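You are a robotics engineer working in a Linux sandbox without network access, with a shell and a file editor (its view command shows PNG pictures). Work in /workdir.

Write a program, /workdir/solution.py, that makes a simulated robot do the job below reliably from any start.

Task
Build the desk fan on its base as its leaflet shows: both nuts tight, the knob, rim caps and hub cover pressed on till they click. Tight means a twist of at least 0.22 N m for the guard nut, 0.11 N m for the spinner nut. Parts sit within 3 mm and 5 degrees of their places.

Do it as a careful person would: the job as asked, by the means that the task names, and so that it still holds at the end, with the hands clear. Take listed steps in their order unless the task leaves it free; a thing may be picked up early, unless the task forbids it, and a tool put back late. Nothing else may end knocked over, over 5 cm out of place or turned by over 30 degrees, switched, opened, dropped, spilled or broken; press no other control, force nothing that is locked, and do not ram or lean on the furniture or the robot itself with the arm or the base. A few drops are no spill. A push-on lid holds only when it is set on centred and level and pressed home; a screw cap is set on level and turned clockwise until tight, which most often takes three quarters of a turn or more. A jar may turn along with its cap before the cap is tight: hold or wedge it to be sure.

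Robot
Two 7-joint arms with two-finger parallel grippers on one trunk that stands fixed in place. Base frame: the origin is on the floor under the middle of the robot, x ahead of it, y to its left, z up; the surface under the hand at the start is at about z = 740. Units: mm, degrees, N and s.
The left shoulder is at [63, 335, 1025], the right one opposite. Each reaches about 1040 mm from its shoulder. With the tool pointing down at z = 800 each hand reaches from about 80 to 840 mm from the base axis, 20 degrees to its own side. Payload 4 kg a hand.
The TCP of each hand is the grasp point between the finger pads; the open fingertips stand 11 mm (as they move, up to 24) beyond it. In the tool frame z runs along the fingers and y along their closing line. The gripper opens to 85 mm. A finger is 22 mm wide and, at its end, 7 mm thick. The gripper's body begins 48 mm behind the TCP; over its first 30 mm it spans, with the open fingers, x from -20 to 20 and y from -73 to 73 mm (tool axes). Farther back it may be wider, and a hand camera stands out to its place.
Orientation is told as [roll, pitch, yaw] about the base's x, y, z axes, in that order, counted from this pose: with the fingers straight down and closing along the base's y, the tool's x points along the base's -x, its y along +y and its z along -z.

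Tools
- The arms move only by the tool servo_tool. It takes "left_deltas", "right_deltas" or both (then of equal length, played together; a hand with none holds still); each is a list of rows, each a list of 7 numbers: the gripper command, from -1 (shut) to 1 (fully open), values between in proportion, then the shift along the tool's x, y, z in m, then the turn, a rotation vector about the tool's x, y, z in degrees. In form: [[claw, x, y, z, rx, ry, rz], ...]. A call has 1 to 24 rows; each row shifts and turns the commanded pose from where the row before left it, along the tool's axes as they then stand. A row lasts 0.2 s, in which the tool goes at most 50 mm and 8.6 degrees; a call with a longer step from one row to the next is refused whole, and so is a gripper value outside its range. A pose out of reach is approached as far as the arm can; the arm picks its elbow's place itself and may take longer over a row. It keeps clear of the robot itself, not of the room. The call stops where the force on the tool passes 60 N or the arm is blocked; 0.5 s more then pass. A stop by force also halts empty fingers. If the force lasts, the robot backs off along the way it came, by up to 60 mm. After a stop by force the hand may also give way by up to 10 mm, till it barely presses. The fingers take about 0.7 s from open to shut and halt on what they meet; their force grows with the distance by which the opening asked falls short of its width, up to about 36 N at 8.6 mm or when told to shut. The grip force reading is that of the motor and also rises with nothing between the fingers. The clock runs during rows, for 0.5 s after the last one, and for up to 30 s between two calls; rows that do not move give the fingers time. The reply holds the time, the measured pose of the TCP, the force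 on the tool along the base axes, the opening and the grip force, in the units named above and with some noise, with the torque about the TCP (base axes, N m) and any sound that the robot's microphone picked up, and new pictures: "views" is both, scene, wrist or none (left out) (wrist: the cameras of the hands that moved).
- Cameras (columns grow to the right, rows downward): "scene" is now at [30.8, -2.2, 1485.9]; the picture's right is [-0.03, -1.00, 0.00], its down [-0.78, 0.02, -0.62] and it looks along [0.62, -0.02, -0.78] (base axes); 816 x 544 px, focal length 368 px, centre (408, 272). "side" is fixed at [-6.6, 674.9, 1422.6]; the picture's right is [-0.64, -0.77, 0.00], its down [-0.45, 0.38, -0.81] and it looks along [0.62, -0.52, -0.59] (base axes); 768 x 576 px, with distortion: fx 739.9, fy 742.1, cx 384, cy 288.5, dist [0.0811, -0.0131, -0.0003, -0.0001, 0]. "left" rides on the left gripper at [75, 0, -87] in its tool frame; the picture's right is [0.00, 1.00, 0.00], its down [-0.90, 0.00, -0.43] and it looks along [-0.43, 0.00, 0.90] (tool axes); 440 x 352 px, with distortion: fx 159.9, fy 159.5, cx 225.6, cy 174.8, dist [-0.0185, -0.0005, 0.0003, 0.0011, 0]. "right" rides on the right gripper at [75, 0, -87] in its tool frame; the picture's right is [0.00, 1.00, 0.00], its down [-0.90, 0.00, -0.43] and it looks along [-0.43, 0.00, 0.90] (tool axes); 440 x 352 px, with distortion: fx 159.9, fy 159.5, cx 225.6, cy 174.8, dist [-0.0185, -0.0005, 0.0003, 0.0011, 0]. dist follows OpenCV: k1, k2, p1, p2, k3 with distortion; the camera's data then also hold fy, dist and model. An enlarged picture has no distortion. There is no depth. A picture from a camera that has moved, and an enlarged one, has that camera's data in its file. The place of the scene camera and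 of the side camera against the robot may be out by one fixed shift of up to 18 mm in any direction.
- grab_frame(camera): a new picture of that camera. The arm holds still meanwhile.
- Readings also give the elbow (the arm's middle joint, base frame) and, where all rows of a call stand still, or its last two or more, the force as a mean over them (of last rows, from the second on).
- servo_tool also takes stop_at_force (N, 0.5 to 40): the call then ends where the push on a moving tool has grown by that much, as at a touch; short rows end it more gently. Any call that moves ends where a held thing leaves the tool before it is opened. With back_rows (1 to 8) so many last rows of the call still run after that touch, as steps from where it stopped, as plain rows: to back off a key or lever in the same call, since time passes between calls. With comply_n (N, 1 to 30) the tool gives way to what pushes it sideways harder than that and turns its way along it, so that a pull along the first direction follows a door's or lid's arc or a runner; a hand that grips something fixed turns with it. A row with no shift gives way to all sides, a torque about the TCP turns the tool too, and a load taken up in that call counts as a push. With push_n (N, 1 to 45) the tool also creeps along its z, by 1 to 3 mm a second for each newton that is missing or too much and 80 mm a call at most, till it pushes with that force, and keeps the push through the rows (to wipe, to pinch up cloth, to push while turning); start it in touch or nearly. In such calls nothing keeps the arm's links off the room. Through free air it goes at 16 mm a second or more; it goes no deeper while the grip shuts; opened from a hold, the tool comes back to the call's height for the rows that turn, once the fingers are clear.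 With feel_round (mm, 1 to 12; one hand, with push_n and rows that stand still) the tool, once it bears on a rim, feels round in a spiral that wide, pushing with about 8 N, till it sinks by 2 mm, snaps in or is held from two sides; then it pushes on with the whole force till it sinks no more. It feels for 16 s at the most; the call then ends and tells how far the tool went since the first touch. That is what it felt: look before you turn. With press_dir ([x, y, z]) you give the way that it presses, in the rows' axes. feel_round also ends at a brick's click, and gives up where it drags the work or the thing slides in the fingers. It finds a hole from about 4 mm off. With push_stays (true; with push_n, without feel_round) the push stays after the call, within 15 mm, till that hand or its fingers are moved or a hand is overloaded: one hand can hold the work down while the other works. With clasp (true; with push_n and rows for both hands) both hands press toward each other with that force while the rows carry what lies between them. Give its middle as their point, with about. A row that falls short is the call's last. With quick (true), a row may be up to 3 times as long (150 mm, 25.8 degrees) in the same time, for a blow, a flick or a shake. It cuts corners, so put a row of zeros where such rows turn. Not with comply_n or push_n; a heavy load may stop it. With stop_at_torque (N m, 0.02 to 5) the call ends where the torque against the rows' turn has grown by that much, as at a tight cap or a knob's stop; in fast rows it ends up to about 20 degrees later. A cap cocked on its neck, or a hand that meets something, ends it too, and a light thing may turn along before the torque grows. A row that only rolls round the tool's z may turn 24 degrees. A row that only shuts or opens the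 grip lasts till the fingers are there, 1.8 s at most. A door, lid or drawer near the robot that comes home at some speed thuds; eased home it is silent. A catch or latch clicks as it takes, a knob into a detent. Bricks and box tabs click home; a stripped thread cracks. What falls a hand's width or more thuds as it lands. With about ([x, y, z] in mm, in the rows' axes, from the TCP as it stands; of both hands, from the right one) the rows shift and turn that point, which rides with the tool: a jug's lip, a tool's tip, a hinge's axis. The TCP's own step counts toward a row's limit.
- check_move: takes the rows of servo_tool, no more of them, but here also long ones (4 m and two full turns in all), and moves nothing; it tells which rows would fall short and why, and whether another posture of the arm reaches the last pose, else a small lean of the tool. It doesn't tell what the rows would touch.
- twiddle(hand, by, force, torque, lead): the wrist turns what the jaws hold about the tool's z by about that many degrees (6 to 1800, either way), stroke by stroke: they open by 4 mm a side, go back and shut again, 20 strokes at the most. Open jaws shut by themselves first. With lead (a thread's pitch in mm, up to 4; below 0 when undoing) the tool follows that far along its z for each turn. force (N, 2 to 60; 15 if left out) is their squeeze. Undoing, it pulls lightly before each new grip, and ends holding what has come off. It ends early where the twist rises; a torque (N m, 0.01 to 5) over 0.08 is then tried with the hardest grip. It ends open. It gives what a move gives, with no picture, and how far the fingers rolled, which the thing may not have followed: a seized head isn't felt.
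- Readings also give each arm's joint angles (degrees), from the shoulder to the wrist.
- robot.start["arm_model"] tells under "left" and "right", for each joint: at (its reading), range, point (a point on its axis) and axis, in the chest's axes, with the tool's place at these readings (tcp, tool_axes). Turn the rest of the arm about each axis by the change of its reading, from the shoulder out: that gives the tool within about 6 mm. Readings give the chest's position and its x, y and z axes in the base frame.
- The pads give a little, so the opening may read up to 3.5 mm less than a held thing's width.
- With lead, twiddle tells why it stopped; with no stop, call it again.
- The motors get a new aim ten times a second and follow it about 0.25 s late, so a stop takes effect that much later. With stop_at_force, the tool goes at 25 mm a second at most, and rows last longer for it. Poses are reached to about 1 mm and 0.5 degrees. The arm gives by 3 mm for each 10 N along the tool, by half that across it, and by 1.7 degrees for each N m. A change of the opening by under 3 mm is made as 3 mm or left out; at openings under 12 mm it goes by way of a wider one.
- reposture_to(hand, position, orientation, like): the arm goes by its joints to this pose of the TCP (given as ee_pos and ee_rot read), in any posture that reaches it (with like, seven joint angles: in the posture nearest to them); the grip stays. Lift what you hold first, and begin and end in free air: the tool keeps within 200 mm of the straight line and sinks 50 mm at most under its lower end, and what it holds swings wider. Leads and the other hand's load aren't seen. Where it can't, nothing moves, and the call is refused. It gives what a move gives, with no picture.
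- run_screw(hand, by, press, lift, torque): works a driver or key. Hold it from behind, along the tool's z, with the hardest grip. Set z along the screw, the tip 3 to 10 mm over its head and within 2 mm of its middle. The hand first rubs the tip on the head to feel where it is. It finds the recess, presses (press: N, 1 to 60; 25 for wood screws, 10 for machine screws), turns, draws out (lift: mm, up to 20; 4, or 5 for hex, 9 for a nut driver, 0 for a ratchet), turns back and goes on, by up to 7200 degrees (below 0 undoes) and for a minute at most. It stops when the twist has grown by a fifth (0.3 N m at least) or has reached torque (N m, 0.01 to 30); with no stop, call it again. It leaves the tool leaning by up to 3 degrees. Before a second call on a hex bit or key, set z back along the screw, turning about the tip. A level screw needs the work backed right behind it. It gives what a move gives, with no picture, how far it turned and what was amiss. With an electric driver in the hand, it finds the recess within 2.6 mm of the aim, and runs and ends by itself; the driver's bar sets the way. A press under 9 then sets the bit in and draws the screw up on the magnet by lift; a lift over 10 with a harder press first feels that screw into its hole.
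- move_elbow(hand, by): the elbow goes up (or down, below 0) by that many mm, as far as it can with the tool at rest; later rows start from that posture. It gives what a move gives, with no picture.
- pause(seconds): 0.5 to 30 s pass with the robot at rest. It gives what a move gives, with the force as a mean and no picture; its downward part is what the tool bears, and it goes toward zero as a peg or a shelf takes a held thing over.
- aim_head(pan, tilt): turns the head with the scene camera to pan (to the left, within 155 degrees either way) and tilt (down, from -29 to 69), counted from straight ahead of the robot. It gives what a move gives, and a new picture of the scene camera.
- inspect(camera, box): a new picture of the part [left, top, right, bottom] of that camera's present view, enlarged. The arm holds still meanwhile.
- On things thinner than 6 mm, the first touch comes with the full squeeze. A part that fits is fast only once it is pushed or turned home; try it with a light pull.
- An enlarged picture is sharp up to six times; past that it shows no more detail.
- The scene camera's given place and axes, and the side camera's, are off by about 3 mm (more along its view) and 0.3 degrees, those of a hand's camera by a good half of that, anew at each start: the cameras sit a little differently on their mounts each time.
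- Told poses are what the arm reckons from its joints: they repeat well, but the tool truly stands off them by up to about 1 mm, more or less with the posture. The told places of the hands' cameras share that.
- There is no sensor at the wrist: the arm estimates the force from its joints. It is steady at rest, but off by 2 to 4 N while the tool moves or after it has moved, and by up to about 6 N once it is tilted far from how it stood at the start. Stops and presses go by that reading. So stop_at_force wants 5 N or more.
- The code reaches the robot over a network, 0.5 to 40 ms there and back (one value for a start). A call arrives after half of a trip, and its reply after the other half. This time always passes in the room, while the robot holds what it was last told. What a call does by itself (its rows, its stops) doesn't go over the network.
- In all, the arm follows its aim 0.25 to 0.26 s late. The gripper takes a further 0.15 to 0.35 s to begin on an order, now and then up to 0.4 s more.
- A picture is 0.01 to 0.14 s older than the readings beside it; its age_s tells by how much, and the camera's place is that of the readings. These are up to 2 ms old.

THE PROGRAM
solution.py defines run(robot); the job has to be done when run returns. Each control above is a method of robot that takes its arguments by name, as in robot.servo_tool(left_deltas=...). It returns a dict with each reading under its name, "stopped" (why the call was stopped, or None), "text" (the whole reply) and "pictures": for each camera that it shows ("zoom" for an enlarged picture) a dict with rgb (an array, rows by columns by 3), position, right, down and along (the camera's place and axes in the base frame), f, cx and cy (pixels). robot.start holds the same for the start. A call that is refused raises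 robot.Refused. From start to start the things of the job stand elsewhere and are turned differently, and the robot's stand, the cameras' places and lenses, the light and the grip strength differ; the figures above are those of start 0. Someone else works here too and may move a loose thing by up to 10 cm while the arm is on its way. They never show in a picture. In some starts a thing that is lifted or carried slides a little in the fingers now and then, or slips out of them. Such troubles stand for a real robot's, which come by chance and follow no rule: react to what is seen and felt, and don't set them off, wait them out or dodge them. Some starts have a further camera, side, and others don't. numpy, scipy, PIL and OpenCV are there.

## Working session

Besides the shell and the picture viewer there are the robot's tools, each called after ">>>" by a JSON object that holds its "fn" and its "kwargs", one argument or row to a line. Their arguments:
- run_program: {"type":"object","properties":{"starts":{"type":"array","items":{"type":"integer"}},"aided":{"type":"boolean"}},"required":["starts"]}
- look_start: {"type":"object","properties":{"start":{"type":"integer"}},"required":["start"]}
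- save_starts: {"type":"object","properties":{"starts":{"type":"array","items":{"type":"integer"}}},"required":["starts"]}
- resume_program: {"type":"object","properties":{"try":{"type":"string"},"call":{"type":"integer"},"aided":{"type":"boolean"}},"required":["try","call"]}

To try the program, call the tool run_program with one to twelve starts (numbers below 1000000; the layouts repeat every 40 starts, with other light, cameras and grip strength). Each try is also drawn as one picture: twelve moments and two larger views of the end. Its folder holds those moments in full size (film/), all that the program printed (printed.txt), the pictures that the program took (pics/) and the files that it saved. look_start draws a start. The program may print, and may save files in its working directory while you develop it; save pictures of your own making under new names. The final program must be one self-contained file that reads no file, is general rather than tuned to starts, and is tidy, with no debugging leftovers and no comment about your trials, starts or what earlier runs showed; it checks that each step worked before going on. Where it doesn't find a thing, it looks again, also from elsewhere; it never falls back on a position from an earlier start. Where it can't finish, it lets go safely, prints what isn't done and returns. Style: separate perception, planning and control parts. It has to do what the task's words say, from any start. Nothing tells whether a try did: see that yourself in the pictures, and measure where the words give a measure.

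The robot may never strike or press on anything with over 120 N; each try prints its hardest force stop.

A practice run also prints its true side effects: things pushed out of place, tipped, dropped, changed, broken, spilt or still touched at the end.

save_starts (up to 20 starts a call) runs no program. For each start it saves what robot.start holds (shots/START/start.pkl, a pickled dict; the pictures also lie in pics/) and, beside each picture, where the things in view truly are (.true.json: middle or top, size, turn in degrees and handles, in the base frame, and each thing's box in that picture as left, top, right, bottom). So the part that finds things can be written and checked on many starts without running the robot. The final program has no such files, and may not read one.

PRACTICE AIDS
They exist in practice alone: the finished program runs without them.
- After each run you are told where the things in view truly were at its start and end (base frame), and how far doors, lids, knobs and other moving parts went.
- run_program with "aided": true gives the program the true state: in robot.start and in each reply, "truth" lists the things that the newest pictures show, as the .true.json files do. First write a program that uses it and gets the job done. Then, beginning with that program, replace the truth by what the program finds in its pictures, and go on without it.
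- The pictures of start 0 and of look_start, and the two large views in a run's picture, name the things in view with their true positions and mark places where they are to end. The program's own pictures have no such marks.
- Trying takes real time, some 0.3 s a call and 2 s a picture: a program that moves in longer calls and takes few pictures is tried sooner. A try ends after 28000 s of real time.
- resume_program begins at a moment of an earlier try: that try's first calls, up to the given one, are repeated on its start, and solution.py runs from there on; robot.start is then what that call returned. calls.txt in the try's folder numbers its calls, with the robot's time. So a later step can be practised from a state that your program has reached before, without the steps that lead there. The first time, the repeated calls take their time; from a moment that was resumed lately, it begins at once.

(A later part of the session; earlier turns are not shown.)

>>> {"fn": "run_program", "kwargs": {
  "starts": [0,1,2],
  "aided": true
}}

```text
start 0: the program ran to its end; ended at 948 s after 420 calls; force stops 0; side effects: none; picture: runs/020_start0/film.png
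truly, at the start (base frame, mm): desk fan base middle [599.0, 59.0, 818.0], turned -82.0 degrees; pegged fan guard middle [623.0, 307.0, 770.0], turned -82.0 degrees; fan propeller middle [545.0, -171.0, 757.0], turned -91.0 degrees; domed fan guard middle [640.0, -323.0, 767.0], turned -91.0 degrees; guard nut middle [657.0, 453.0, 750.0], turned -82.0 degrees; spinner nut middle [587.0, 443.0, 751.0], turned -82.0 degrees; rim cap middle [480.0, 371.0, 751.0], turned -82.0 degrees; rim cap middle [487.0, 322.0, 751.0], turned -82.0 degrees; rim cap middle [495.0, 273.0, 751.0], turned -82.0 degrees; rim cap middle [502.0, 223.0, 751.0], turned -82.0 degrees; hub cover middle [711.0, -127.0, 752.0], turned -105.0 degrees; fan speed knob middle [474.0, 429.0, 752.0], turned 113.0 degrees; fan nuts tray middle [587.0, 342.0, 745.0], turned -82.0 degrees; fan blade tray middle [599.0, -250.0, 745.0], turned -91.0 degrees; teal t-shirt middle [864.0, 193.0, 788.0], its own corners (two of the hem, then the upper outer ends) [[770.0, 184.0, 749.0], [874.0, 212.0, 746.0], [783.0, 64.0, 756.0], [795.0, 252.0, 745.0]], the middle of its top edge [974.0, 160.0, 749.0], 12% lying open; laundry tub middle [872.0, 170.0, 782.0], turned -90.0 degrees
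truly, at the end (base frame, mm): desk fan base middle [519.0, 27.0, 818.0], turned 80.0 degrees; pegged fan guard middle [488.0, 32.0, 866.0], turned 79.0 degrees; fan propeller middle [491.0, 25.0, 874.0], turned -68.0 degrees; domed fan guard middle [488.0, 31.0, 899.0], turned -11.0 degrees; guard nut middle [488.0, 32.0, 851.0], turned 27.0 degrees; spinner nut middle [488.0, 32.0, 895.0], turned -117.0 degrees; rim cap middle [480.0, 371.0, 751.0], turned -82.0 degrees; rim cap middle [487.0, 322.0, 751.0], turned -82.0 degrees; rim cap middle [680.0, 161.0, 747.0], turned -152.0 degrees; rim cap middle [413.0, -18.0, 890.0], turned -147.0 degrees; hub cover middle [711.0, -127.0, 752.0], turned -105.0 degrees; fan speed knob middle [592.0, 13.0, 776.0], turned -117.0 degrees; stock card middle [90.0, -567.0, 851.0], turned -176.0 degrees; fan nuts tray middle [587.0, 342.0, 745.0], turned -82.0 degrees
e commanded pose now lies on the row's line, as far along as the tool got | heard: None | p [664.1 156.4 767.4] F [1.7 0.8 3.3] w 14.9
[ 871.2 #373]    lowered left touch True at [ 0.8 -0.3  5.5] F [1.7 0.8 3.3] foot [660.9 159.7  -0.5]
[ 881.7 #378]    (move repeated) left [ 330.  480. 1050.] wrist -71
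[ 881.7 #378] survey
[ 882.8 #381]    o080_locate_base [486.   31.7 740.2] yaw 167.9 tilt 0.1 s 0.63 moved [-2.1 -1.2  0. ] err [-2.5 -0.7  0.2] yaw 177.9 cpu 0.5
[ 882.8 #381]    loose [('hub cover', [710.0, -128.0]), ('rim cap', [486.0, 322.0]), ('rim cap', [656.0, 160.0]), ('rim cap', [480.0, 372.0])]
[ 888.0 #383]    o081_locate_base [487.9  32.8 740.2] yaw 168.1 tilt 0.1 s 0.69 moved [1.9 1.1 0. ] err [-0.6  0.4  0.2] yaw 178.1 cpu 0.4
[ 891.0 #386]    o082_locate_base [488.4  33.  740.2] yaw 168.1 tilt 0.1 s 0.66 moved [0.5 0.2 0. ] err [-0.1  0.6  0.2] yaw 178.1 cpu 0.2
[ 891.0 #386]    o083_locate_seated_rim_cap [538.5 -41.9 882.2] yaw -56.5 tilt 0.0 s 0.00 moved [0. 0. 0.] err [125.5 -23.9   0.2] cpu 0.0
[ 895.5 #388] take left rim cap 
[ 902.6 #391]    o084_locate_rim_cap [661.4 160.6 740. ] yaw -5.4 tilt 0.0 s 0.95 moved [ 5.4  0.6 -0. ] err [ 0.4  0.6 -0. ] cpu 0.0
[ 909.3 #395]    o085_locate_rim_cap [661. 160. 740.] yaw -9.6 tilt 0.0 s 0.98 moved [-0.4 -0.5 -0. ] err [-0.  0. -0.] cpu 0.0
[ 914.7 #397]    lowered left touch False at [ 1.1 -0.5 -0.2] F [ 1.1 -1.3  1.9] foot 
[ 915.8 #398]    gripped [665.2 156.3 766.9] [ -0.1   0.  134.5] w 14.9 wrist 1 grasp [-5.6  0.  26.9]
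[ 917.9 #399] put_on left rim cap
Trouble: the left arm does not reach [542. -47. 985.].
[ 922.4 #403] free_hands
[ 922.4 #403] set_down left
Trouble: the left arm does not reach [681. 155. 985.].
[ 925.4 #406] free_hands
[ 925.4 #406] set_down left
[ 932.5 #408]    servo_tool left stopped: stopped in row 12 (left hand): the force on the tool changed by as much as was asked; the commanded pose now lies on the row's line, as far along as the tool got | heard: None | p [681.1 155.  766.9] F [2.  0.6 2.7] w 14.9
[ 932.5 #408]    lowered left touch True at [-0.4  0.4  6. ] F [2.  0.6 2.7] foot [679.5 160.4   0. ]
Trouble: the left arm does not reach [681. 155. 985.].
Not done: rim cap, rim cap, rim cap, hub cover.
[ 940.0 #413] free_hands
Trouble in taking the hands clear: the left arm does not reach [682. 157. 985.].
[ 942.2 #416] free_hands
[ 944.3 #418]    (move repeated) left [681.5 159.1 985. ] wrist -37
[ 948.2 #420]    (move repeated) left [ 330.  480. 1050.] wrist -82

start 1: the program ran to its end; ended at 268 s after 158 calls; force stops 0; side effects: none; picture: runs/020_start1/film.png
truly, at the start (base frame, mm): desk fan base middle [611.0, 68.0, 818.0], turned -83.0 degrees; pegged fan guard middle [619.0, 277.0, 770.0], turned -87.0 degrees; fan propeller middle [561.0, -136.0, 757.0], turned -89.0 degrees; domed fan guard middle [662.0, -283.0, 767.0], turned -89.0 degrees; guard nut middle [665.0, 420.0, 750.0], turned -87.0 degrees; spinner nut middle [596.0, 416.0, 751.0], turned -87.0 degrees; rim cap middle [482.0, 354.0, 751.0], turned -87.0 degrees; rim cap middle [485.0, 304.0, 751.0], turned -87.0 degrees; rim cap middle [488.0, 254.0, 751.0], turned -87.0 degrees; rim cap middle [490.0, 204.0, 751.0], turned -87.0 degrees; hub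 cover middle [533.0, -302.0, 752.0], turned 40.0 degrees; fan speed knob middle [492.0, 528.0, 748.0], turned -92.0 degrees; fan nuts tray middle [586.0, 315.0, 745.0], turned -87.0 degrees; fan blade tray middle [617.0, -212.0, 745.0], turned -89.0 degrees
truly, at the end (base frame, mm): desk fan base middle [389.0, 19.0, 818.0], turned -83.0 degrees; pegged fan guard middle [424.0, 22.0, 868.0], turned -173.0 degrees; fan propeller middle [561.0, -136.0, 757.0], turned -89.0 degrees; domed fan guard middle [662.0, -283.0, 767.0], turned -89.0 degrees; guard nut middle [668.0, 423.0, 750.0], turned -86.0 degrees; spinner nut middle [593.0, 426.0, 751.0], turned -89.0 degrees; rim cap middle [482.0, 354.0, 751.0], turned -87.0 degrees; rim cap middle [485.0, 304.0, 751.0], turned -87.0 degrees; rim cap middle [488.0, 254.0, 751.0], turned -87.0 degrees; rim cap middle [490.0, 204.0, 751.0], turned -87.0 degrees; hub cover middle [533.0, -302.0, 752.0], turned 40.0 degrees; fan speed knob middle [316.0, 10.0, 776.0], turned -151.0 degrees; stock card middle [90.0, -567.0, 851.0], turned -176.0 degrees; fan nuts tray middle [586.0, 315.0, 745.0], turned -87.0 degrees
aw -173.2 tilt 0.1 s 0.66 moved [ 2.2 -0.7  0. ] err [ 0.4 -1.7 -0.1] yaw -0.2 cpu 0.1
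[ 242.8 #141]    o029_locate_base [420.5  21.3 739.9] yaw -173.1 tilt 0.1 s 0.85 moved [ 0.3  0.2 -0. ] err [ 0.7 -1.5 -0.1] yaw -0.1 cpu 0.1
[ 242.8 #141]    o030_locate_seated_pegged_guard [422.7  20.9 842.2] yaw -172.7 tilt 5.1 s 0.95 moved [ 2.3 -0.3  2. ] err [-1.3 -1.1  6.2] yaw 0.3 cpu 0.2
Trouble: no pegged guard is in sight.
[ 242.8 #141] free_hands
[ 246.6 #142] survey
[ 247.6 #145]    o031_locate_base [418.   21.7 739.9] yaw -172.9 tilt 0.1 s 0.57 moved [-2.5  0.5  0. ] err [-1.8 -1.1 -0.1] yaw 0.1 cpu 0.1
[ 247.6 #145]    loose [('domed guard', [664.0, -286.0]), ('propeller', [560.0, -132.0]), ('hub cover', [532.0, -304.0]), ('guard nut', [662.0, 420.0]), ('spinner nut', [588.0, 424.0]), ('rim cap', [482.0, 252.0]), ('rim cap', [486.0, 202.0]), ('rim cap', [478.0, 302.0]), ('rim cap', [476.0, 352.0])]
[ 252.4 #147]    o032_locate_base [420.3  21.1 740. ] yaw -173.2 tilt 0.1 s 0.65 moved [ 2.3 -0.6  0. ] err [ 0.5 -1.7 -0. ] yaw -0.2 cpu 0.1
[ 253.5 #149]    o033_locate_base [420.3  21.4 740. ] yaw -173.2 tilt 0.1 s 0.86 moved [-0.   0.3  0. ] err [ 0.5 -1.4 -0. ] yaw -0.2 cpu 0.1
[ 253.5 #149]    o034_locate_seated_pegged_guard [422.4  21.2 842.1] yaw -172.7 tilt 5.0 s 0.96 moved [ 2.2 -0.2  1.9] err [-1.6 -0.8  6.1] yaw 0.3 cpu 0.2
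Trouble: no pegged guard is in sight.
[ 253.5 #149] free_hands
[ 257.3 #150] survey
[ 258.4 #153]    o035_locate_base [418.   21.7 740. ] yaw -172.9 tilt 0.1 s 0.56 moved [-2.3  0.3  0. ] err [-1.8 -1.  -0. ] yaw 0.1 cpu 0.1
[ 258.4 #153]    loose [('domed guard', [1056.0, 414.0]), ('propeller', [560.0, -132.0]), ('hub cover', [580.0, -32.0]), ('guard nut', [662.0, 420.0]), ('spinner nut', [588.0, 424.0]), ('rim cap', [482.0, 252.0]), ('rim cap', [486.0, 202.0]), ('rim cap', [478.0, 302.0]), ('rim cap', [476.0, 352.0])]
[ 263.2 #155]    o036_locate_base [420.3  21.2 740. ] yaw -173.2 tilt 0.1 s 0.64 moved [ 2.3 -0.6  0. ] err [ 0.5 -1.6 -0. ] yaw -0.2 cpu 0.1
[ 264.3 #157]    o037_locate_base [420.3  21.5 740. ] yaw -173.2 tilt 0.1 s 0.84 moved [ 0.   0.4 -0. ] err [ 0.5 -1.3 -0. ] yaw -0.2 cpu 0.1
[ 264.3 #157]    o038_locate_seated_pegged_guard [422.6  21.2 842.2] yaw -172.7 tilt 5.0 s 0.95 moved [ 2.3 -0.3  2. ] err [-1.4 -0.8  6.2] yaw 0.3 cpu 0.2
Trouble: no pegged guard is in sight.
Not done: pegged guard, guard nut, propeller, spinner nut, domed guard, rim cap, rim cap, rim cap, rim cap, hub cover.
[ 264.3 #157] free_hands

start 2: the program ran to its end; ended at 1112 s after 489 calls; force stops 2, the hardest at 72 N; side effects: none; picture: runs/020_start2/film.png
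truly, at the start (base frame, mm): desk fan base middle [679.0, 25.0, 818.0], turned -97.0 degrees; pegged fan guard middle [691.0, 235.0, 770.0], turned -90.0 degrees; fan propeller middle [486.0, -182.0, 757.0], turned 36.0 degrees; domed fan guard middle [685.0, -359.0, 767.0], turned -91.0 degrees; guard nut middle [746.0, 375.0, 750.0], turned -90.0 degrees; spinner nut middle [676.0, 375.0, 751.0], turned -90.0 degrees; rim cap middle [559.0, 320.0, 751.0], turned -90.0 degrees; rim cap middle [559.0, 270.0, 751.0], turned -90.0 degrees; rim cap middle [559.0, 220.0, 751.0], turned -90.0 degrees; rim cap middle [559.0, 170.0, 751.0], turned -90.0 degrees; hub cover middle [554.0, -393.0, 752.0], turned -39.0 degrees; fan speed knob middle [586.0, 485.0, 748.0], turned 10.0 degrees; fan nuts tray middle [661.0, 275.0, 745.0], turned -90.0 degrees; fan blade tray middle [644.0, -286.0, 745.0], turned -91.0 degrees
truly, at the end (base frame, mm): desk fan base middle [431.0, -15.0, 818.0], turned -47.0 degrees; pegged fan guard middle [454.0, 6.0, 866.0], turned -48.0 degrees; fan propeller middle [461.0, 5.0, 874.0], turned -14.0 degrees; domed fan guard middle [454.0, 6.0, 899.0], turned -48.0 degrees; guard nut middle [454.0, 6.0, 851.0], turned -88.0 degrees; spinner nut middle [454.0, 6.0, 895.0], turned -136.0 degrees; rim cap middle [458.0, 96.0, 890.0], turned 170.0 degrees; rim cap middle [544.0, 2.0, 890.0], turned -85.0 degrees; rim cap middle [449.0, -84.0, 890.0], turned -175.0 degrees; rim cap middle [364.0, 11.0, 890.0], turned -76.0 degrees; hub cover middle [454.0, 6.0, 919.0], turned -10.0 degrees; fan speed knob middle [378.0, -66.0, 776.0], turned -6.0 degrees; stock card middle [140.0, -617.0, 851.0], turned -176.0 degrees
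aw -91.1 cpu 0.4
[1079.6 #466]    o103_locate_held_hub_cover [454.1   3.6 944. ] yaw -132.2 tilt 0.1 s 0.96 moved [ 0.1 -1.3  0. ] err [ 1.1 -0.4  0. ] cpu 0.0
[1079.6 #466]    o104_locate_base [454.2   5.3 739.8] yaw 131.9 tilt 0.1 s 0.46 moved [ 0.1 -0.1  0. ] err [ 0.5 -0.8 -0.2] yaw -91.1 cpu 0.3
[1081.1 #468]    o105_locate_base [454.    5.6 739.8] yaw 131.9 tilt 0.1 s 0.64 moved [-0.   0.1  0. ] err [ 0.4 -0.6 -0.2] yaw -91.1 cpu 0.4
[1082.8 #470]    o106_locate_held_hub_cover [453.5   5.5 944.3] yaw -132.7 tilt 0.1 s 0.92 moved [0.1 0.1 0. ] err [ 0.5 -0.5  0.3] cpu 0.0
[1082.8 #470]    o107_locate_base [453.9   5.5 739.9] yaw 131.9 tilt 0.1 s 0.48 moved [-0.1 -0.1  0. ] err [ 0.3 -0.6 -0.1] yaw -91.1 cpu 0.3
[1084.2 #472]    o108_locate_base [454.3   5.3 739.8] yaw 131.9 tilt 0.1 s 0.60 moved [ 0.2 -0.3  0. ] err [ 0.6 -0.9 -0.2] yaw -91.1 cpu 0.4
[1085.9 #474]    o109_locate_held_hub_cover [453.3   5.  943.7] yaw -132.4 tilt 0.1 s 0.96 moved [-0.3  0.1  0. ] err [ 0.3 -1.  -0.3] cpu 0.0
[1085.9 #474]    o110_locate_base [453.9   5.5 739.9] yaw 131.9 tilt 0.1 s 0.55 moved [-0.3  0.3  0. ] err [ 0.3 -0.6 -0.1] yaw -91.1 cpu 0.3
[1089.9 #476]    servo_tool right stopped: stopped in row 9 (right hand): the force on the tool changed by as much as was asked; the commanded pose now lies on the row's line, as far along as the tool got | heard: None | p [454.9   6.7 938.2] F [-1.9  0.2  2. ] w 41.6
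[1089.9 #476]    lowered right touch True at [-0.6 -0.1  3.1] F [-1.9  0.2  2. ] foot [454.    5.4 171.3]
[1092.5 #478] press right hub cover
[1096.5 #480]    servo_tool right stopped: stopped in row 8 (right hand): the force on the tool changed by as much as was asked; the commanded pose now lies on the row's line, as far along as the tool got | heard: None | p [454.2   5.5 952.4] F [-0.9  0.4  0.7] w 0.0
[1096.5 #480]    lowered right touch True at [-0.3  0.   5.6] F [-0.9  0.4  0.7] foot 
[1099.3 #482]    servo_tool right stopped: None | heard: snap | p [454.1   4.8 951.1] F [-2.7 -0.7 13.5] w 0.0
[1099.3 #482]    push right [-2.7 -0.7 13.5] p [454.1   4.8 951.1]
[1102.9 #486]    o111_locate_base [453.7   5.4 739.9] yaw 131.9 tilt 0.1 s 0.62 moved [-0.2 -0.2  0.1] err [ 0.  -0.8 -0.1] yaw -91.1 cpu 0.3
[1102.9 #486]    o112_locate_seated_hub_cover [454.4   5.3 909.9] yaw 132.3 tilt 0.0 s 0.90 moved [ 0.1 -0.  -0.4] err [ 0.4 -0.7 -0.1] cpu 0.0
Fitted the hub cover.
[1102.9 #486] free_hands
[1112.4 #489]    (move repeated) right [ 330. -480. 1050.] wrist -146
```

```bash
cd /workdir && sed -i 's/stopped in row \([0-9]*\) ([a-z]* hand): the force on the tool changed by as much as was asked; the commanded pose now lies on the row.s line, as far along as the tool got/touch/' runs/020_start*/printed.txt; cut -c1-200 runs/020_start0/printed.txt | head -150
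```

```text
[  12.7 #6]    o001_locate_base_base [641.1  73.  740. ] yaw -171.2 tilt 0.0 s 0.65 moved [5.1 1.  0. ] err [11.4  9.7  0. ] yaw 0.8 cpu 0.8
[  21.1 #9]    (move repeated) left [641.1  73.  985. ] wrist 80
[  21.1 #11]    o002_locate_base [630.3  63.4 740. ] yaw -171.6 tilt 0.0 s 0.90 moved [-10.8  -9.6   0. ] err [0.6 0.1 0. ] yaw 0.4 cpu 0.1
[  21.1 #11]    loose [('pegged guard', [626.0, 310.0]), ('domed guard', [640.0, -324.0]), ('propeller', [544.0, -166.0]), ('hub cover', [712.0, -128.0]), ('guard nut', [658.0, 454.0]), ('knob', [474.
[  21.1 #11]    head mount [8.6 6.8 7.1]
[  21.1 #11] draw_base_near
[  21.1 #11] take left base
[  32.9 #14]    o003_locate_base [628.7  63.7 740. ] yaw -171.5 tilt 0.0 s 0.94 moved [-1.6  0.3  0. ] err [-1.   0.4  0. ] yaw 0.5 cpu 0.1
[  38.3 #16]    lowered left touch False at [ 0.3 -0.2 -0.9] F [-0.2 -1.4  1.8] foot 
[  39.5 #17]    gripped [629.7  63.6 868.6] [-0.3 -0.1 99. ] w 27.9 wrist -56 grasp [ -0.1   0.  128.6]
[  49.3 #22] calibrate right
[  53.5 #24]    (move repeated) left [ 330.  480. 1050.] wrist -149
[  58.3 #28]    o004_locate_base [509.3  23.2 740. ] yaw -172.0 tilt 0.0 s 0.89 moved [-1.  -0.2 -0. ] err [-0.4  1.9 -0. ] yaw -0.0 cpu 0.1
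[  66.4 #33]    o005_locate_base [510.4  23.5 740. ] yaw -171.7 tilt 0.0 s 0.94 moved [ 1.1  0.3 -0. ] err [ 0.7  2.1 -0. ] yaw 0.3 cpu 0.1
[  70.2 #38]    o006_locate_base [510.2  23.3 739.9] yaw -171.8 tilt 0.0 s 0.93 moved [-0.2 -0.2 -0. ] err [ 0.5  2.  -0.1] yaw 0.2 cpu 0.1
[  70.2 #39]    mount [ 0.4 -0.2 -0.9] [-0.14, 0.01, 0.09] [509.7  23.2 739.9] yaw -171.9 tilt 0.0 err [-0.   1.9 -0.1] yaw 0.1 gains [1.02, 0.97, 0.93]
[  70.2 #39] calibrate left
[  78.2 #42]    (move repeated) right [ 330. -480. 1050.] wrist 150
[  84.3 #44]    (move repeated) left [509.7  23.2 985. ] wrist 81
[  85.8 #47]    o007_locate_base [510.7  22.  740. ] yaw -172.0 tilt 0.0 s 0.82 moved [ 1.  -1.2  0. ] err [ 1.   0.7 -0. ] yaw 0.0 cpu 0.1
[  93.9 #52]    o008_locate_base [509.5  22.9 740. ] yaw -171.3 tilt 0.0 s 0.81 moved [-1.2  0.9  0. ] err [-0.2  1.6  0. ] yaw 0.7 cpu 0.1
[  97.7 #57]    o009_locate_base [509.8  23.4 740. ] yaw -171.5 tilt 0.0 s 0.83 moved [0.3 0.4 0. ] err [0.1 2.1 0. ] yaw 0.5 cpu 0.1
[  97.7 #58]    mount [-0.6 -1.4  1.8] [-0.23, -0.06, -0.03] [510.1  22.7 740.1] yaw -171.5 tilt 0.0 err [0.4 1.4 0.1] yaw 0.5 gains [0.96, 0.98, 0.99]
[  97.7 #58] take left knob 
[ 106.8 #62]    o010_locate_knob [474.5 430.  744. ] yaw 1.6 tilt 0.0 s 0.91 moved [ 0.5 -0.   0. ] err [0.5 1.  0. ] cpu 0.0
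[ 112.0 #64]    lowered left touch False at [ 1.2  0.8 -0.3] F [ 2.3 -1.3  0.8] foot 
Trouble: the fingers did not get the knob.
[ 114.6 #66] free_hands
[ 123.1 #68] survey
[ 124.1 #71]    o011_locate_base [509.5  22.3 740. ] yaw -172.1 tilt 0.0 s 0.89 moved [-0.6 -0.4 -0. ] err [-0.2  1.   0. ] yaw -0.1 cpu 0.1
[ 124.1 #71]    loose [('pegged guard', [626.0, 310.0]), ('domed guard', [640.0, -324.0]), ('propeller', [544.0, -166.0]), ('hub cover', [710.0, -128.0]), ('guard nut', [658.0, 454.0]), ('knob', [520.
[ 129.0 #73]    o012_locate_base [509.6  22.8 740.1] yaw -171.6 tilt 0.0 s 0.93 moved [0.1 0.4 0. ] err [-0.1  1.4  0.1] yaw 0.4 cpu 0.1
[ 133.8 #76]    o013_locate_base [510.4  22.9 740.1] yaw -171.6 tilt 0.0 s 0.99 moved [ 0.8  0.1 -0. ] err [0.7 1.6 0.1] yaw 0.4 cpu 0.0
[ 133.8 #76]    o014_locate_seated_knob [406.1   7.5 768.3] yaw -171.6 tilt 0.0 s 0.00 moved [0. 0. 0.] err [-113.9 -373.5   24.3] cpu 0.0
[ 133.8 #76] take left knob 
[ 141.3 #80]    o015_locate_knob [519.8 381.4 744. ] yaw 2.8 tilt 0.0 s 0.93 moved [-0.2 -0.6  0. ] err [-0.2  0.4  0. ] cpu 0.0
[ 146.5 #82]    lowered left touch False at [-1.4  0.1 -1.6] F [ 1.6 -1.1  1.9] foot 
[ 147.7 #83]    gripped [519.2 381.2 769.3] [  -0.2   -0.3 -177.2] w 27.6 wrist -28 grasp [ 0.8 -0.  25.3]
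[ 149.6 #84] put_on left knob
[ 155.0 #87]    (move repeated) left [405.6   7.8 985. ] wrist -1
[ 155.0 #88]    o016_locate_base [509.7  22.8 740.1] yaw -171.6 tilt 0.0 s 0.97 moved [-0.7 -0.1 -0. ] err [-0.   1.5  0.1] yaw 0.4 cpu 0.1
[ 158.6 #90]    o017_locate_held_knob [405.8   9.2 800.9] yaw 136.6 tilt 0.0 s 0.97 moved [0.1 0.5 0. ] err [ 0.8  0.2 -0.1] cpu 0.0
[ 158.6 #90]    o018_locate_base [510.6  22.8 740. ] yaw -171.6 tilt 0.0 s 0.75 moved [ 1.  0. -0.] err [1.  1.5 0. ] yaw 0.4 cpu 0.0
[ 162.3 #92]    servo_tool left stopped: touch | heard: None | p [406.    7.8 794.3] F [ 1.4 -2.6  3.3] w 27.6
[ 162.3 #92]    lowered left touch True at [0.2 0.6 3. ] F [ 1.4 -2.6  3.3] foot [406.6   8.   29. ]
[ 165.0 #94] press left knob
[ 168.3 #96]    servo_tool left stopped: touch | heard: None | p [407.2   7.9 809.9] F [0.6 1.  2.2] w 0.0
[ 168.3 #96]    lowered left touch True at [0.8 0.5 6.5] F [0.6 1.  2.2] foot 
[ 169.8 #97]    push left [-1.2  2.2 14.5] p [407.4   7.6 809.7]
[ 171.1 #98]    push left [-2.1  3.  18.5] p [407.4   7.6 809.6]
[ 172.5 #99]    push left [-3.3  4.3 24.5] p [407.4   7.6 809.5]
[ 173.8 #100]    servo_tool left stopped: None | heard: snap | p [407.    7.7 808.5] F [-3.7  5.  26.7] w 0.0
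[ 173.8 #100]    push left [-3.7  5.  26.7] p [407.    7.7 808.5]
[ 177.6 #104]    o019_locate_base [510.6  22.7 740. ] yaw -171.6 tilt 0.0 s 1.00 moved [-0.1 -0.1 -0. ] err [0.9 0.4 0. ] yaw 0.4 cpu 0.0
[ 177.6 #104]    o020_locate_seated_knob [406.3   7.3 767.6] yaw -171.6 tilt 0.0 s 0.81 moved [ 0.   0.  -0.7] err [ 0.3  0.3 -0.4] cpu 0.0
Fitted the knob.
[ 177.6 #104] take left pegged guard 
[ 185.1 #108]    o021_locate_pegged_guard [623.5 306.9 744. ] yaw 8.9 tilt 0.0 s 0.95 moved [-2.5 -3.1  0. ] err [ 0.5 -0.1  0. ] yaw 0.9 cpu 0.6
[ 190.3 #110]    lowered left touch False at [ 0.2 -0.3 -1.3] F [-0.1 -0.8  1.3] foot 
[ 191.4 #111]    gripped [611.4 385.  788.4] [   0.1    0.1 -171. ] w 4.7 wrist -18 grasp [-0.3 79.  44.5]
[ 193.1 #112] put_on left pegged guard
[ 198.5 #115]    (move repeated) left [488.4 -30.2 984.9] wrist 35
[ 198.5 #116]    o022_locate_base [509.6  22.7 740. ] yaw -171.6 tilt 0.0 s 0.92 moved [-1.  0.  0.] err [-0.1  0.4  0. ] yaw 0.4 cpu 0.1
[ 198.5 #117]    o023_locate_held_pegged_guard [ 502.1 -107.5  941.2] yaw 9.1 tilt 0.1 s 0.85 moved [1.3 0.2 0. ] err [1.1 0.5 0.2] yaw 0.1 cpu 0.2
[ 208.3 #121]    lowered left touch False at [ 0.2 -0.1  2.2] F [ 2.6 -0.4  3.1] foot [510.5  22.5  99.8]
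[ 213.1 #124]    (move repeated) left [497.4 100.7 994. ] wrist 22
[ 214.2 #126]    o024_locate_base [509.5  22.4 740. ] yaw -171.6 tilt 0.0 s 0.93 moved [-0.1 -0.3  0. ] err [-0.2  0.1  0. ] yaw 0.4 cpu 0.1
[ 214.2 #126]    o025_locate_seated_pegged_guard [509.7  22.6 840.4] yaw -171.1 tilt 0.2 s 0.96 moved [0.2 0.2 0.2] err [-0.3  0.6  0.4] yaw -0.1 cpu 0.3
Fitted the pegged guard.
[ 214.2 #126] steady right
[ 222.5 #129]    o026_locate_base [508.9  23.  740. ] yaw -171.7 tilt 0.0 s 0.97 moved [-0.6  0.6  0. ] err [-0.8  0.7  0. ] yaw 0.3 cpu 0.2
[ 233.9 #132]    servo_tool right stopped: touch | heard: None | p [413.8 -50.5 787.8] F [3.1 2.6 2.1] w 0.0
[ 233.9 #132]    lowered right touch True at [0.2 0.  7.9] F [3.1 2.6 2.1] foot 
[ 235.2 #133]    push right [ 1.5  0.5 12.7] p [413.9 -50.2 787.8]
[ 235.2 #133] take left guard nut 
[ 243.7 #136]    (move repeated) left [658. 454. 840.] wrist -26
[ 243.7 #137]    o027_locate_guard_nut [656.3 454.1 744. ] yaw -2.1 tilt 0.0 s 0.90 moved [-1.7  0.1  0. ] err [-0.7  1.1  0. ] cpu 0.0
[ 248.9 #139]    lowered left touch False at [ 0.5  0.6 -0.8] F [ 2.2 -0.7  1. ] foot 
[ 250.7 #140]    gripped [656.2 454.4 767.8] [   0.     0.2 -171.9] w 45.9 wrist -30 grasp [-0.   0.  23.8]
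[ 252.7 #141] put_on left guard nut
[ 258.7 #144]    o028_locate_base [509.4  22.7 740.1] yaw -171.5 tilt 0.0 s 0.97 moved [ 0.5 -0.4  0. ] err [-0.3  0.3  0.1] yaw 0.5 cpu 0.2
[ 261.5 #146]    (move repeated) left [509.3  22.7 942.8] wrist -22
[ 261.5 #147]    o029_locate_held_guard_nut [508.7  23.2 919.6] yaw 145.1 tilt 0.3 s 0.60 moved [-0.8  0.9 -0. ] err [-1.3  1.2 -0.4] cpu 0.0
[ 261.5 #147]    o030_locate_base [509.2  22.6 740.1] yaw -171.5 tilt 0.0 s 0.97 moved [-0.2 -0.1  0. ] err [-0.5  0.3  0.1] yaw 0.5 cpu 0.2
[ 268.2 #149]    servo_tool left stopped: touch | heard: None | p [510.   22.1 874. ] F [0.  0.5 3.2] w 45.9
[ 268.2 #149]    lowered left touch True at [0.1 0.4 3.2] F [0.  0.5 3.2] foot [509.2  23.  110.2]
[ 273.2 #152]    (move repeated) left [510.   22.1 954.6] wrist -22
[ 274.5 #154]    o031_locate_base [509.9  21.9 740. ] yaw -171.5 tilt 0.0 s 0.83 moved [ 0.6 -0.7 -0. ] err [ 0.2 -0.4  0. ] yaw 0.5 cpu 0.2
[ 274.5 #154]    o032_locate_seated_guard_nut [510.   22.  850.6] yaw -171.5 tilt 0.0 s 0.64 moved [0.1 0.2 6.4] err [-0.   0.   0.6] cpu 0.1
[ 274.5 #154] screw left guard nut 
[ 283.7 #157]    lowered left touch False at [0.8 0.6 0.5] F [ 1.4 -0.8  1.7] foot 
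[ 292.5 #158]    stroke [510.7  22.5 874.6] wrist 106 F [0.  0.3 0. ] helperF [2.5 2.8 1.3]
[ 301.2 #159]    stroke [510.6  21.7 873. ] wrist 103 F [-0.8 -1.9  0.9] helperF [2.4 2.9 1.3]
[ 309.7 #160]    stroke [510.7  22.2 871.3] wrist 105 F [ 2.1 -0.1  2. ] helperF [2.2 2.5 1.2]
[ 318.3 #161]    stroke [510.9  22.5 871. ] wrist 106 F [0.2 0.7 0.9] helperF [1.9 2.7 1.1]
[ 326.8 #162]    stroke [510.9  22.2 869.9] wrist 105 F [1.4 0.  0.6] helperF [1.8 2.9 0.8]
[ 335.6 #163]    stroke [511.   22.3 868.8] wrist 105 F [ 0.6 -1.2  0.1] helperF [1.6 2.1 1. ]
[ 344.0 #164]    stroke [511.2  22.  867.4] wrist 105 F [ 0.5 -0.3  0.9] helperF [2.1 2.4 0.9]
[ 352.6 #165]    stroke [511.   22.  865.9] wrist 103 F [ 0.3 -1.4  0. ] helperF [1.8 1.9 1. ]
[ 415.7 #166]    twiddle left stopped: the twist at the wrist rose to the torque asked for | heard: None | p [512.   22.3 867. ] F [0.3 0.8 0.5] w 66.7 339.0 8
[ 427.9 #167]    twiddle left stopped: the twist at the wrist rose to the torque asked for | heard: None | p [511.8  22.2 867. ] F [0.8 0.8 0.8] w 66.3 1.0 2
[ 431.7 #171]    o033_locate_base [512.5  18.  740. ] yaw -171.5 tilt 0.0 s 0.67 moved [ 2.7 -3.9  0. ] err [0.1 0.6 0. ] yaw -161.5 cpu 0.2
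[ 431.7 #171]    o034_locate_seated_guard_nut [512.6  18.  845.6] yaw -171.5 tilt 0.0 s 0.76 moved [ 0.1 -0.1  1.4] err [-0.4 -0.   1.6] cpu 0.1
Fitted the guard nut.
[ 436.3 #173] take right propeller 
[ 439.0 #175]    (move repeated) right [413.8 -50.5 985. ] wrist 41
[ 445.1 #178]    o035_locate_propeller [ 545.6 -162.   744. ] yaw 0.2 tilt 0.0 s 1.00 moved [ 1.6  4.  -0. ] err [ 0.4  1.  -0. ] cpu 0.0
[ 447.1 #180]    (move repeated) right [ 545.6 -162.   840. ] wrist 17
[ 450.6 #181]    lowered right touch False at [ 1.2 -0.1  0.6] F [1.3 0.1 0.2] foot 
[ 452.4 #182]    gripped [ 546.7 -162.   783.3] [  -0.2    0.1 -159.8] w 37.5 wrist 19 grasp [-1.1 -0.  39.3]
[ 454.2 #183] put_on right propeller
[ 457.9 #186]    o036_locate_base [511.7  18.8 740. ] yaw -177.6 tilt 0.0 s 0.80 moved [-0.8  0.8 -0. ] err [-0.8  1.4  0. ] yaw -167.6 cpu 0.2
[ 457.9 #187]    o037_locate_held_propeller [424.6  77.2 944.3] yaw -140.9 tilt 0.4 s 0.67 moved [-1.6  0.5 -1.7] err [-0.9  0.6 -1.7] cpu 0.0
[ 465.3 #190]    lowered right touch False at [-0.1 -0.4  1.3] F [-0.2 -0.9  1.2] foot [511.8  18.5 119.3]
[ 469.3 #194]    o038_locate_base [512.3  18.5 740. ] yaw -172.3 tilt 0.0 s 0.62 moved [ 0.6 -0.3  0. ] err [-0.1  1.2  0. ] yaw -162.3 cpu 0.2
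[ 469.3 #194]    o039_locate_seated_propeller [512.4  18.5 859.9] yaw -172.3 tilt 0.0 s 0.97 moved [ 0.  -0.1 -1.1] err [-1.1  0.6 -1.1] cpu 0.0
Fitted the propeller.
[ 469.3 #194] steady right
[ 470.5 #196]    o040_locate_base [512.3  18.8 740. ] yaw 179.5 tilt 0.0 s 0.63 moved [-0.1  0.3 -0. ] err [-0.2  1.4  0. ] yaw -170.5 cpu 0.2
[ 481.9 #199]    lowered right touch False at [ 1.2 -0.5  1.6] F [1.5 1.1 2.6] foot 
[ 483.2 #200] take left spinner nut 
[ 490.8 #203]    o041_locate_spinner_nut [587.5 443.8 744. ] yaw -2.4 tilt 0.0 s 0.77 moved [-2.5 -0.2  0. ] err [0.5 0.8 0. ] cpu 0.0
[ 496.0 #205]    lowered left touch False at [-0.3  0.9  0.2] F [-0.5  0.6  2.3] foot 
[ 497.3 #206]    gripped [587.2 444.7 771. ] [   0.    -0.2 -172.1] w 26.0 wrist -29 grasp [ 0.2  0.  27. ]
[ 499.2 #207] put_on left spinner nut
[ 504.4 #210]    o042_locate_base [512.5  18.2 740.1] yaw 175.6 tilt 0.0 s 0.71 moved [ 0.2 -0.7  0. ] err [0.1 0.8 0.1] yaw -174.4 cpu 0.2
[ 507.0 #212]    o043_locate_held_spinner_nut [514.5  18.6 921. ] yaw 142.6 tilt 4.0 s 0.96 moved [ 0.7 -0.   1.6] err [0.5 0.6 2. ] cpu 0.0
[ 507.0 #212]    o044_locate_base [513.   18.3 740.1] yaw 175.6 tilt 0.0 s 0.82 moved [0.4 0.1 0. ] err [0.5 0.9 0.1] yaw -174.4 cpu 0.2
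[ 510.4 #214]    servo_tool left stopped: touch | heard: None | p [511.5  18.8 920.4] F [ 0.4 -0.8  1.3] w 26.0
[ 511.6 #215]    lowered left touch False at [0.9 0.1 5.2] F [ 0.2 -1.4  8. ] foot [514.   18.2 155.2]
[ 514.5 #218]    o045_locate_base [503.3  23.9 740.1] yaw 169.6 tilt 0.0 s 0.93 moved [-9.6  5.6  0. ] err [-0.1  0.   0.1] yaw 178.6 cpu 0.3
[ 516.3 #220]    o046_locate_held_spinner_nut [503.2  24.6 918.2] yaw 137.4 tilt 0.2 s 0.94 moved [ 0.5 -0.4 -0. ] err [ 1.2 -0.4  2.2] cpu 0.0
[ 516.3 #220]    o047_locate_base [503.9  24.  740.1] yaw 169.6 tilt 0.0 s 0.56 moved [0.6 0.1 0. ] err [0.5 0.1 0.1] yaw 178.6 cpu 0.2
[ 519.7 #222]    servo_tool left stopped: touch | heard: None | p [502.1  24.4 920.3] F [ 2.2 -1.3  1.5] w 26.0
[ 520.9 #223]    lowered left touch False at [ 1.1 -0.6  5. ] F [ 3.4 -1.6  8.4] foot [505.2  23.3 155. ]
[ 523.7 #226]    o048_locate_base [490.   30.4 740.1] yaw 170.3 tilt 0.0 s 0.94 moved [-13.9   6.4   0. ] err [-0.3  1.1  0.1] yaw 178.3 cpu 0.2
[ 525.6 #228]    o049_locate_held_spinner_nut [488.4  31.6 919.1] yaw 135.9 tilt 0.3 s 0.95 moved [-0.1 -0.1 -0. ] err [ 1.4 -0.4  2.1] cpu 0.0
[ 525.6 #228]    o050_locate_base [490.2  30.6 740.1] yaw 170.3 tilt 0.0 s 0.62 moved [0.2 0.2 0. ] err [-0.1  1.3  0.1] yaw 178.3 cpu 0.2
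[ 528.5 #230]    servo_tool left stopped: touch | heard: None | p [486.3  32.7 924.1] F [ 0.2 -0.6  2.6] w 26.0
[ 529.9 #231]    lowered left touch False at [ 1.2 -0.7  5. ] F [ 1.5 -0.2  9.9] foot [491.6  29.6 155. ]
[ 534.1 #235]    o051_locate_base [489.1  31.  740.2] yaw 170.3 tilt 0.0 s 0.31 moved [-1.1  0.4  0. ] err [-1.2  1.6  0.2] yaw 178.3 cpu 0.2
[ 534.1 #236]    o052_locate_base [489.8  30.3 740.2] yaw 170.2 tilt 0.0 s 0.90 moved [-0.4 -0.3  0. ] err [-0.5  1.   0.2] yaw 178.2 cpu 0.2
[ 534.1 #236]    o053_locate_seated_spinner_nut [489.9  30.3 892.5] yaw 170.2 tilt 0.0 s 1.00 moved [0.  0.  5.5] err [-0.1  0.3 -0.5] cpu 0.0
[ 534.1 #236] screw left spinner nut 
[ 543.0 #239]    lowered left touch False at [-0.5  0.1  0.5] F [ 0.7 -1.1  2.1] foot 
[ 551.7 #240]    stroke [489.5  30.3 917.5] wrist 92 F [0.3 0.  2.2] helperF [0.5 2.5 0.8]
[ 560.5 #241]    stroke [489.6  30.5 917. ] wrist 92 F [ 0.4 -0.5  0.6] helperF [0.7 2.1 0.9]
[ 569.1 #242]    stroke [489.9  30.1 915.3] wrist 93 F [ 0.9 -0.1  0.2] helperF [0.9 1.9 0.5]
[ 577.5 #243]    stroke [489.3  30.2 914.7] wrist 92 F [ 1.7 -0.4  0.6] helperF [0.9 1.7 0.8]
[ 586.6 #244]    stroke [490.1  29.9 913.5] wrist 93 F [ 0.  -1.5  2.4] helperF [0.9 1.5 0.6]
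```

```bash
cd /workdir && cut -c1-190 runs/020_start0/printed.txt | sed -n 151,235p; grep -n "" runs/020_start0/calls.txt | sed -n 156,159p | cut -c1-400
```

```text
[ 595.3 #245]    stroke [489.5  29.9 912.3] wrist 92 F [ 0.1 -0.2  2. ] helperF [0.6 1.4 0.5]
[ 603.9 #246]    stroke [489.5  30.1 911.7] wrist 95 F [ 0.1 -0.6 -0.1] helperF [0.4 1.6 0.8]
[ 637.7 #247]    twiddle left stopped: the twist at the wrist rose to the torque asked for | heard: None | p [489.   30.3 911.5] F [ 0.5 -0.2  1. ] w 38.4 432.0 4
[ 649.6 #248]    twiddle left stopped: the twist at the wrist rose to the torque asked for | heard: None | p [488.6  30.  911.6] F [ 1.1 -0.8 -0.2] w 38.8 2.0 2
[ 653.5 #252]    o054_locate_base [489.1  31.3 740.2] yaw 170.2 tilt 0.0 s 0.64 moved [-0.7  1.  -0. ] err [0.6 0.9 0.2] yaw -179.8 cpu 0.2
[ 653.5 #252]    o055_locate_seated_spinner_nut [489.1  31.2 886.5] yaw 170.2 tilt 0.0 s 0.73 moved [ 0.  -0.1 -0.5] err [ 0.1  1.2 -0.5] cpu 0.1
Fitted the spinner nut.
[ 657.9 #254] take right domed guard 
[ 660.6 #256]    (move repeated) right [412.9 -40.4 985. ] wrist 40
[ 666.5 #259]    o056_locate_domed_guard [ 640.4 -321.2  744. ] yaw -1.2 tilt 0.0 s 0.81 moved [0.4 2.8 0. ] err [0.4 1.8 0. ] yaw -0.2 cpu 0.6
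[ 670.7 #261]    lowered right touch False at [ 0.1 -0.8 -1.3] F [ 0.7 -0.3 -0.5] foot 
[ 672.0 #262]    gripped [ 640.3 -321.6  803.6] [  0.2  -0.1 179.1] w 30.1 wrist 16 grasp [ 0.2 -0.  59.6]
[ 673.5 #263] put_on right domed guard
[ 678.0 #266]    o057_locate_base [487.   32.7 740.1] yaw 167.9 tilt 0.0 s 0.86 moved [-2.1  1.4 -0. ] err [-1.5  1.3  0.1] yaw 177.9 cpu 0.3
[ 678.0 #267]    o058_locate_held_domed_guard [356.6  22.7 923.8] yaw 80.7 tilt 0.2 s 0.77 moved [ 0.4  0.7 -0. ] err [-0.4  1.7  0.8] yaw -0.3 cpu 0.2
[ 681.0 #269]    (move repeated) right [486.9  32.  985. ] wrist 42
[ 686.0 #271]    servo_tool right stopped: touch | heard: None | p [487.3  31.7 935.9] F [1.8 0.2 2.5] w 30.1
[ 686.0 #271]    lowered right touch True at [ 0.4 -0.3  3.1] F [1.8 0.2 2.5] foot [487.9  32.3 136.3]
[ 689.8 #275]    o059_locate_base [487.1  32.8 740.1] yaw 167.9 tilt 0.0 s 0.57 moved [ 0.1  0.2 -0. ] err [-1.4  1.5  0.1] yaw 177.9 cpu 0.3
[ 689.8 #275]    o060_locate_seated_domed_guard [487.   32.8 876.3] yaw 168.4 tilt 0.2 s 0.70 moved [-0.4 -0.1  0.1] err [0.  1.8 0.3] yaw 0.4 cpu 0.2
Fitted the domed guard.
[ 693.8 #276] take left rim cap 
[ 701.0 #279]    o061_locate_rim_cap [502.3 223.7 744. ] yaw -1.5 tilt 0.0 s 0.98 moved [ 2.3 -0.3 -0. ] err [ 0.3  0.7 -0. ] cpu 0.0
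[ 706.2 #281]    lowered left touch False at [-0.1 -0.4  0.2] F [ 0.9 -1.   2.2] foot 
[ 707.5 #282]    gripped [497.7 224.2 771.4] [ -0.1  -0.2 168.3] w 14.9 wrist -5 grasp [ 4.7 -0.  27.4]
[ 709.5 #283] put_on left rim cap
[ 713.4 #286]    o062_locate_base [487.3  32.4 740.1] yaw 168.1 tilt 0.0 s 0.50 moved [ 0.2 -0.5  0. ] err [-1.2  1.   0.1] yaw 178.1 cpu 0.4
[ 713.4 #287]    o063_locate_base [487.8  32.5 740.1] yaw 167.9 tilt 0.0 s 0.43 moved [ 0.7 -0.4  0. ] err [-0.7  1.1  0.1] yaw 177.9 cpu 1.5
Trouble: the fan is not in sight.
[ 713.4 #287] free_hands
[ 713.4 #287] set_down left
[ 725.7 #290]    servo_tool left stopped: touch | heard: None | p [317.6 -95.  767.1] F [ 1.  -0.1  1.7] w 14.9
[ 725.7 #290]    lowered left touch True at [-0.1  1.   5.7] F [ 1.  -0.1  1.7] foot [319.8 -99.   -0.3]
[ 735.7 #294] survey
[ 736.7 #297]    o064_locate_base [485.8  31.7 740.1] yaw 167.7 tilt 0.0 s 0.62 moved [-1.3 -1.2  0. ] err [-2.7  0.3  0.1] yaw 177.7 cpu 0.5
[ 736.7 #297]    loose [('hub cover', [710.0, -128.0]), ('rim cap', [314.0, -96.0]), ('rim cap', [486.0, 322.0]), ('rim cap', [494.0, 272.0]), ('rim cap', [480.0, 372.0])]
[ 742.0 #299]    o065_locate_base [487.5  32.8 740.1] yaw 167.8 tilt 0.0 s 0.73 moved [1.7 1.1 0. ] err [-1.   1.4  0.1] yaw 177.8 cpu 0.4
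[ 744.8 #302]    o066_locate_base [487.5  32.6 740.2] yaw 167.8 tilt 0.0 s 0.73 moved [-0.  -0.1  0. ] err [-1.   1.3  0.2] yaw 177.8 cpu 0.2
[ 744.8 #302]    o067_locate_seated_rim_cap [412.6 -16.6 882.2] yaw -146.7 tilt 0.0 s 0.00 moved [0. 0. 0.] err [ 93.6  82.4 142.2] cpu 0.0
[ 744.8 #302] take right rim cap 
[ 751.1 #306]    o068_locate_rim_cap [319.5 -97.4 740. ] yaw -5.3 tilt 0.0 s 0.95 moved [ 5.5 -1.4 -0. ] err [ 0.5  1.6 -0. ] cpu 0.0
[ 756.5 #308]    lowered right touch False at [0.2 0.1 0.3] F [0.6 0.6 1.3] foot 
[ 757.8 #309]    gripped [ 316.5 -100.4  767.5] [   0.    -0.1 -135.2] w 14.9 wrist 22 grasp [ 4.3 -0.  27.5]
[ 759.9 #310] put_on right rim cap
[ 762.9 #313]    o069_locate_base [487.   32.7 740.2] yaw 167.9 tilt 0.0 s 0.67 moved [-0.4  0.1 -0. ] err [-1.4  1.3  0.2] yaw 177.9 cpu 0.4
[ 765.0 #315]    o070_locate_held_rim_cap [411.5 -16.4 913.7] yaw -139.2 tilt 0.2 s 0.98 moved [-0.5  0.9 -0. ] err [ 0.5  1.6 -0.3] cpu 0.0
[ 765.0 #315]    o071_locate_base [487.7  32.9 740.2] yaw 167.9 tilt 0.1 s 0.74 moved [ 0.6  0.2 -0. ] err [-0.8  1.5  0.2] yaw 177.9 cpu 0.2
[ 768.8 #317]    servo_tool right stopped: touch | heard: None | p [409.9 -19.3 911.2] F [1.7 0.  2.5] w 14.9
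[ 768.8 #317]    lowered right touch True at [ 0.6 -0.1  3.7] F [1.7 0.  2.5] foot [413.4 -16.4 143.7]
[ 771.5 #319] press right rim cap
[ 774.8 #321]    servo_tool right stopped: touch | heard: None | p [412.7 -16.2 922.6] F [ 1.5 -1.   2.4] w 0.0
[ 774.8 #321]    lowered right touch True at [-0.2  0.2  6. ] F [ 1.5 -1.   2.4] foot 
[ 776.4 #322]    push right [ 1.  -1.2 13.9] p [413.  -15.9 922.2]
[ 777.5 #323]    push right [ 0.7  0.  16.1] p [413.1 -15.3 922.1]
[ 778.6 #324]    push right [-0.4 -1.  20. ] p [413.4 -15.  921.9]
[ 779.8 #325]    servo_tool right stopped: None | heard: snap | p [413.1 -14.9 920.8] F [-1.8 -2.  24.3] w 0.0
[ 779.8 #325]    push right [-1.8 -2.  24.3] p [413.1 -14.9 920.8]
[ 783.6 #329]    o072_locate_base [488.2  32.8 740.2] yaw 167.9 tilt 0.1 s 0.78 moved [ 0.5 -0.2  0. ] err [-0.3  0.4  0.2] yaw 177.9 cpu 0.2
[ 783.6 #329]    o073_locate_seated_rim_cap [413.3 -16.3 882.1] yaw -146.6 tilt 0.0 s 0.97 moved [-0.2  0.3 -0.1] err [0.3 1.7 0.1] cpu 0.0
Fitted the rim cap.
[ 788.4 #331] take left rim cap 
[ 795.6 #334]    o074_locate_rim_cap [494.9 273.  744. ] yaw 5.9 tilt 0.0 s 0.98 moved [ 0.9  1.  -0. ] err [-0.1  0.  -0. ] cpu 0.0
[ 800.8 #336]    lowered left touch False at [-1.4  0.1  0.2] F [-0.3 -0.4  2. ] foot 
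[ 802.0 #337]    gripped [497.9 272.8 771.4] [  0.   -0.2 175.8] w 14.9 wrist 40 grasp [-2.9 -0.  27.4]
[ 803.9 #338] put_on left rim cap
Trouble: the left arm does not reach [540. -45. 985.].
[ 809.6 #342] free_hands
[ 809.6 #342] set_down left
[ 818.1 #345]    servo_tool left stopped: touch | heard: None | p [541.7 239.9 771. ] F [ 1.3 -0.7  1.5] w 14.9
[ 818.1 #345]    lowered left touch True at [-1.2  0.7  5.6] F [ 1.3 -0.7  1.5] foot [538.9 240.7   3.6]
[ 828.1 #349] survey
[ 829.1 #352]    o075_locate_base [486.   31.7 740.2] yaw 167.8 tilt 0.1 s 0.62 moved [-2.2 -1.   0. ] err [-2.5 -0.7  0.2] yaw 177.8 cpu 0.5
[ 829.1 #352]    loose [('hub cover', [710.0, -128.0]), ('rim cap', [486.0, 322.0]), ('rim cap', [538.0, 240.0]), ('rim cap', [480.0, 372.0])]
[ 834.3 #354]    o076_locate_base [487.7  32.8 740.2] yaw 168.0 tilt 0.1 s 0.70 moved [1.8 1.  0. ] err [-0.7  0.4  0.2] yaw 178.0 cpu 0.4
[ 837.4 #357]    o077_locate_base [488.1  32.9 740.2] yaw 168.0 tilt 0.1 s 0.66 moved [0.4 0.1 0. ] err [-0.4  0.5  0.2] yaw 178.0 cpu 0.2
[ 837.4 #357]    o078_locate_seated_rim_cap [538.2 -42.  882.2] yaw -56.5 tilt 0.0 s 0.00 moved [0. 0. 0.] err [125.2 -24.    0.2] cpu 0.0
[ 841.9 #359] take left rim cap 
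[ 849.1 #362]    o079_locate_rim_cap [539.1 241.1 744. ] yaw 5.6 tilt 0.0 s 0.98 moved [ 1.1  1.1 -0. ] err [ 0.1  1.1 -0. ] cpu 0.0
[ 854.3 #364]    lowered left touch False at [ 0.  -0.6  0.8] F [ 1.9 -0.5  1.2] foot 
[ 855.5 #365]    gripped [543.5 239.2 771.9] [  0.1   0.1 165.8] w 14.9 wrist 36 grasp [-4.8 -0.  27.9]
[ 857.4 #366] put_on left rim cap
Trouble: the left arm does not reach [541. -46. 985.].
[ 862.7 #370] free_hands
[ 862.7 #370] set_down left
[ 871.2 #373]    servo_tool left stopped: touch | heard: None | p [664.1 156.4 767.4] F [1.7 0.8 3.3] w 14.9
156:156 280.4 s servo_tool
157:157 283.7 s servo_tool
158:158 292.5 s servo_tool
159:159 301.2 s servo_tool
```

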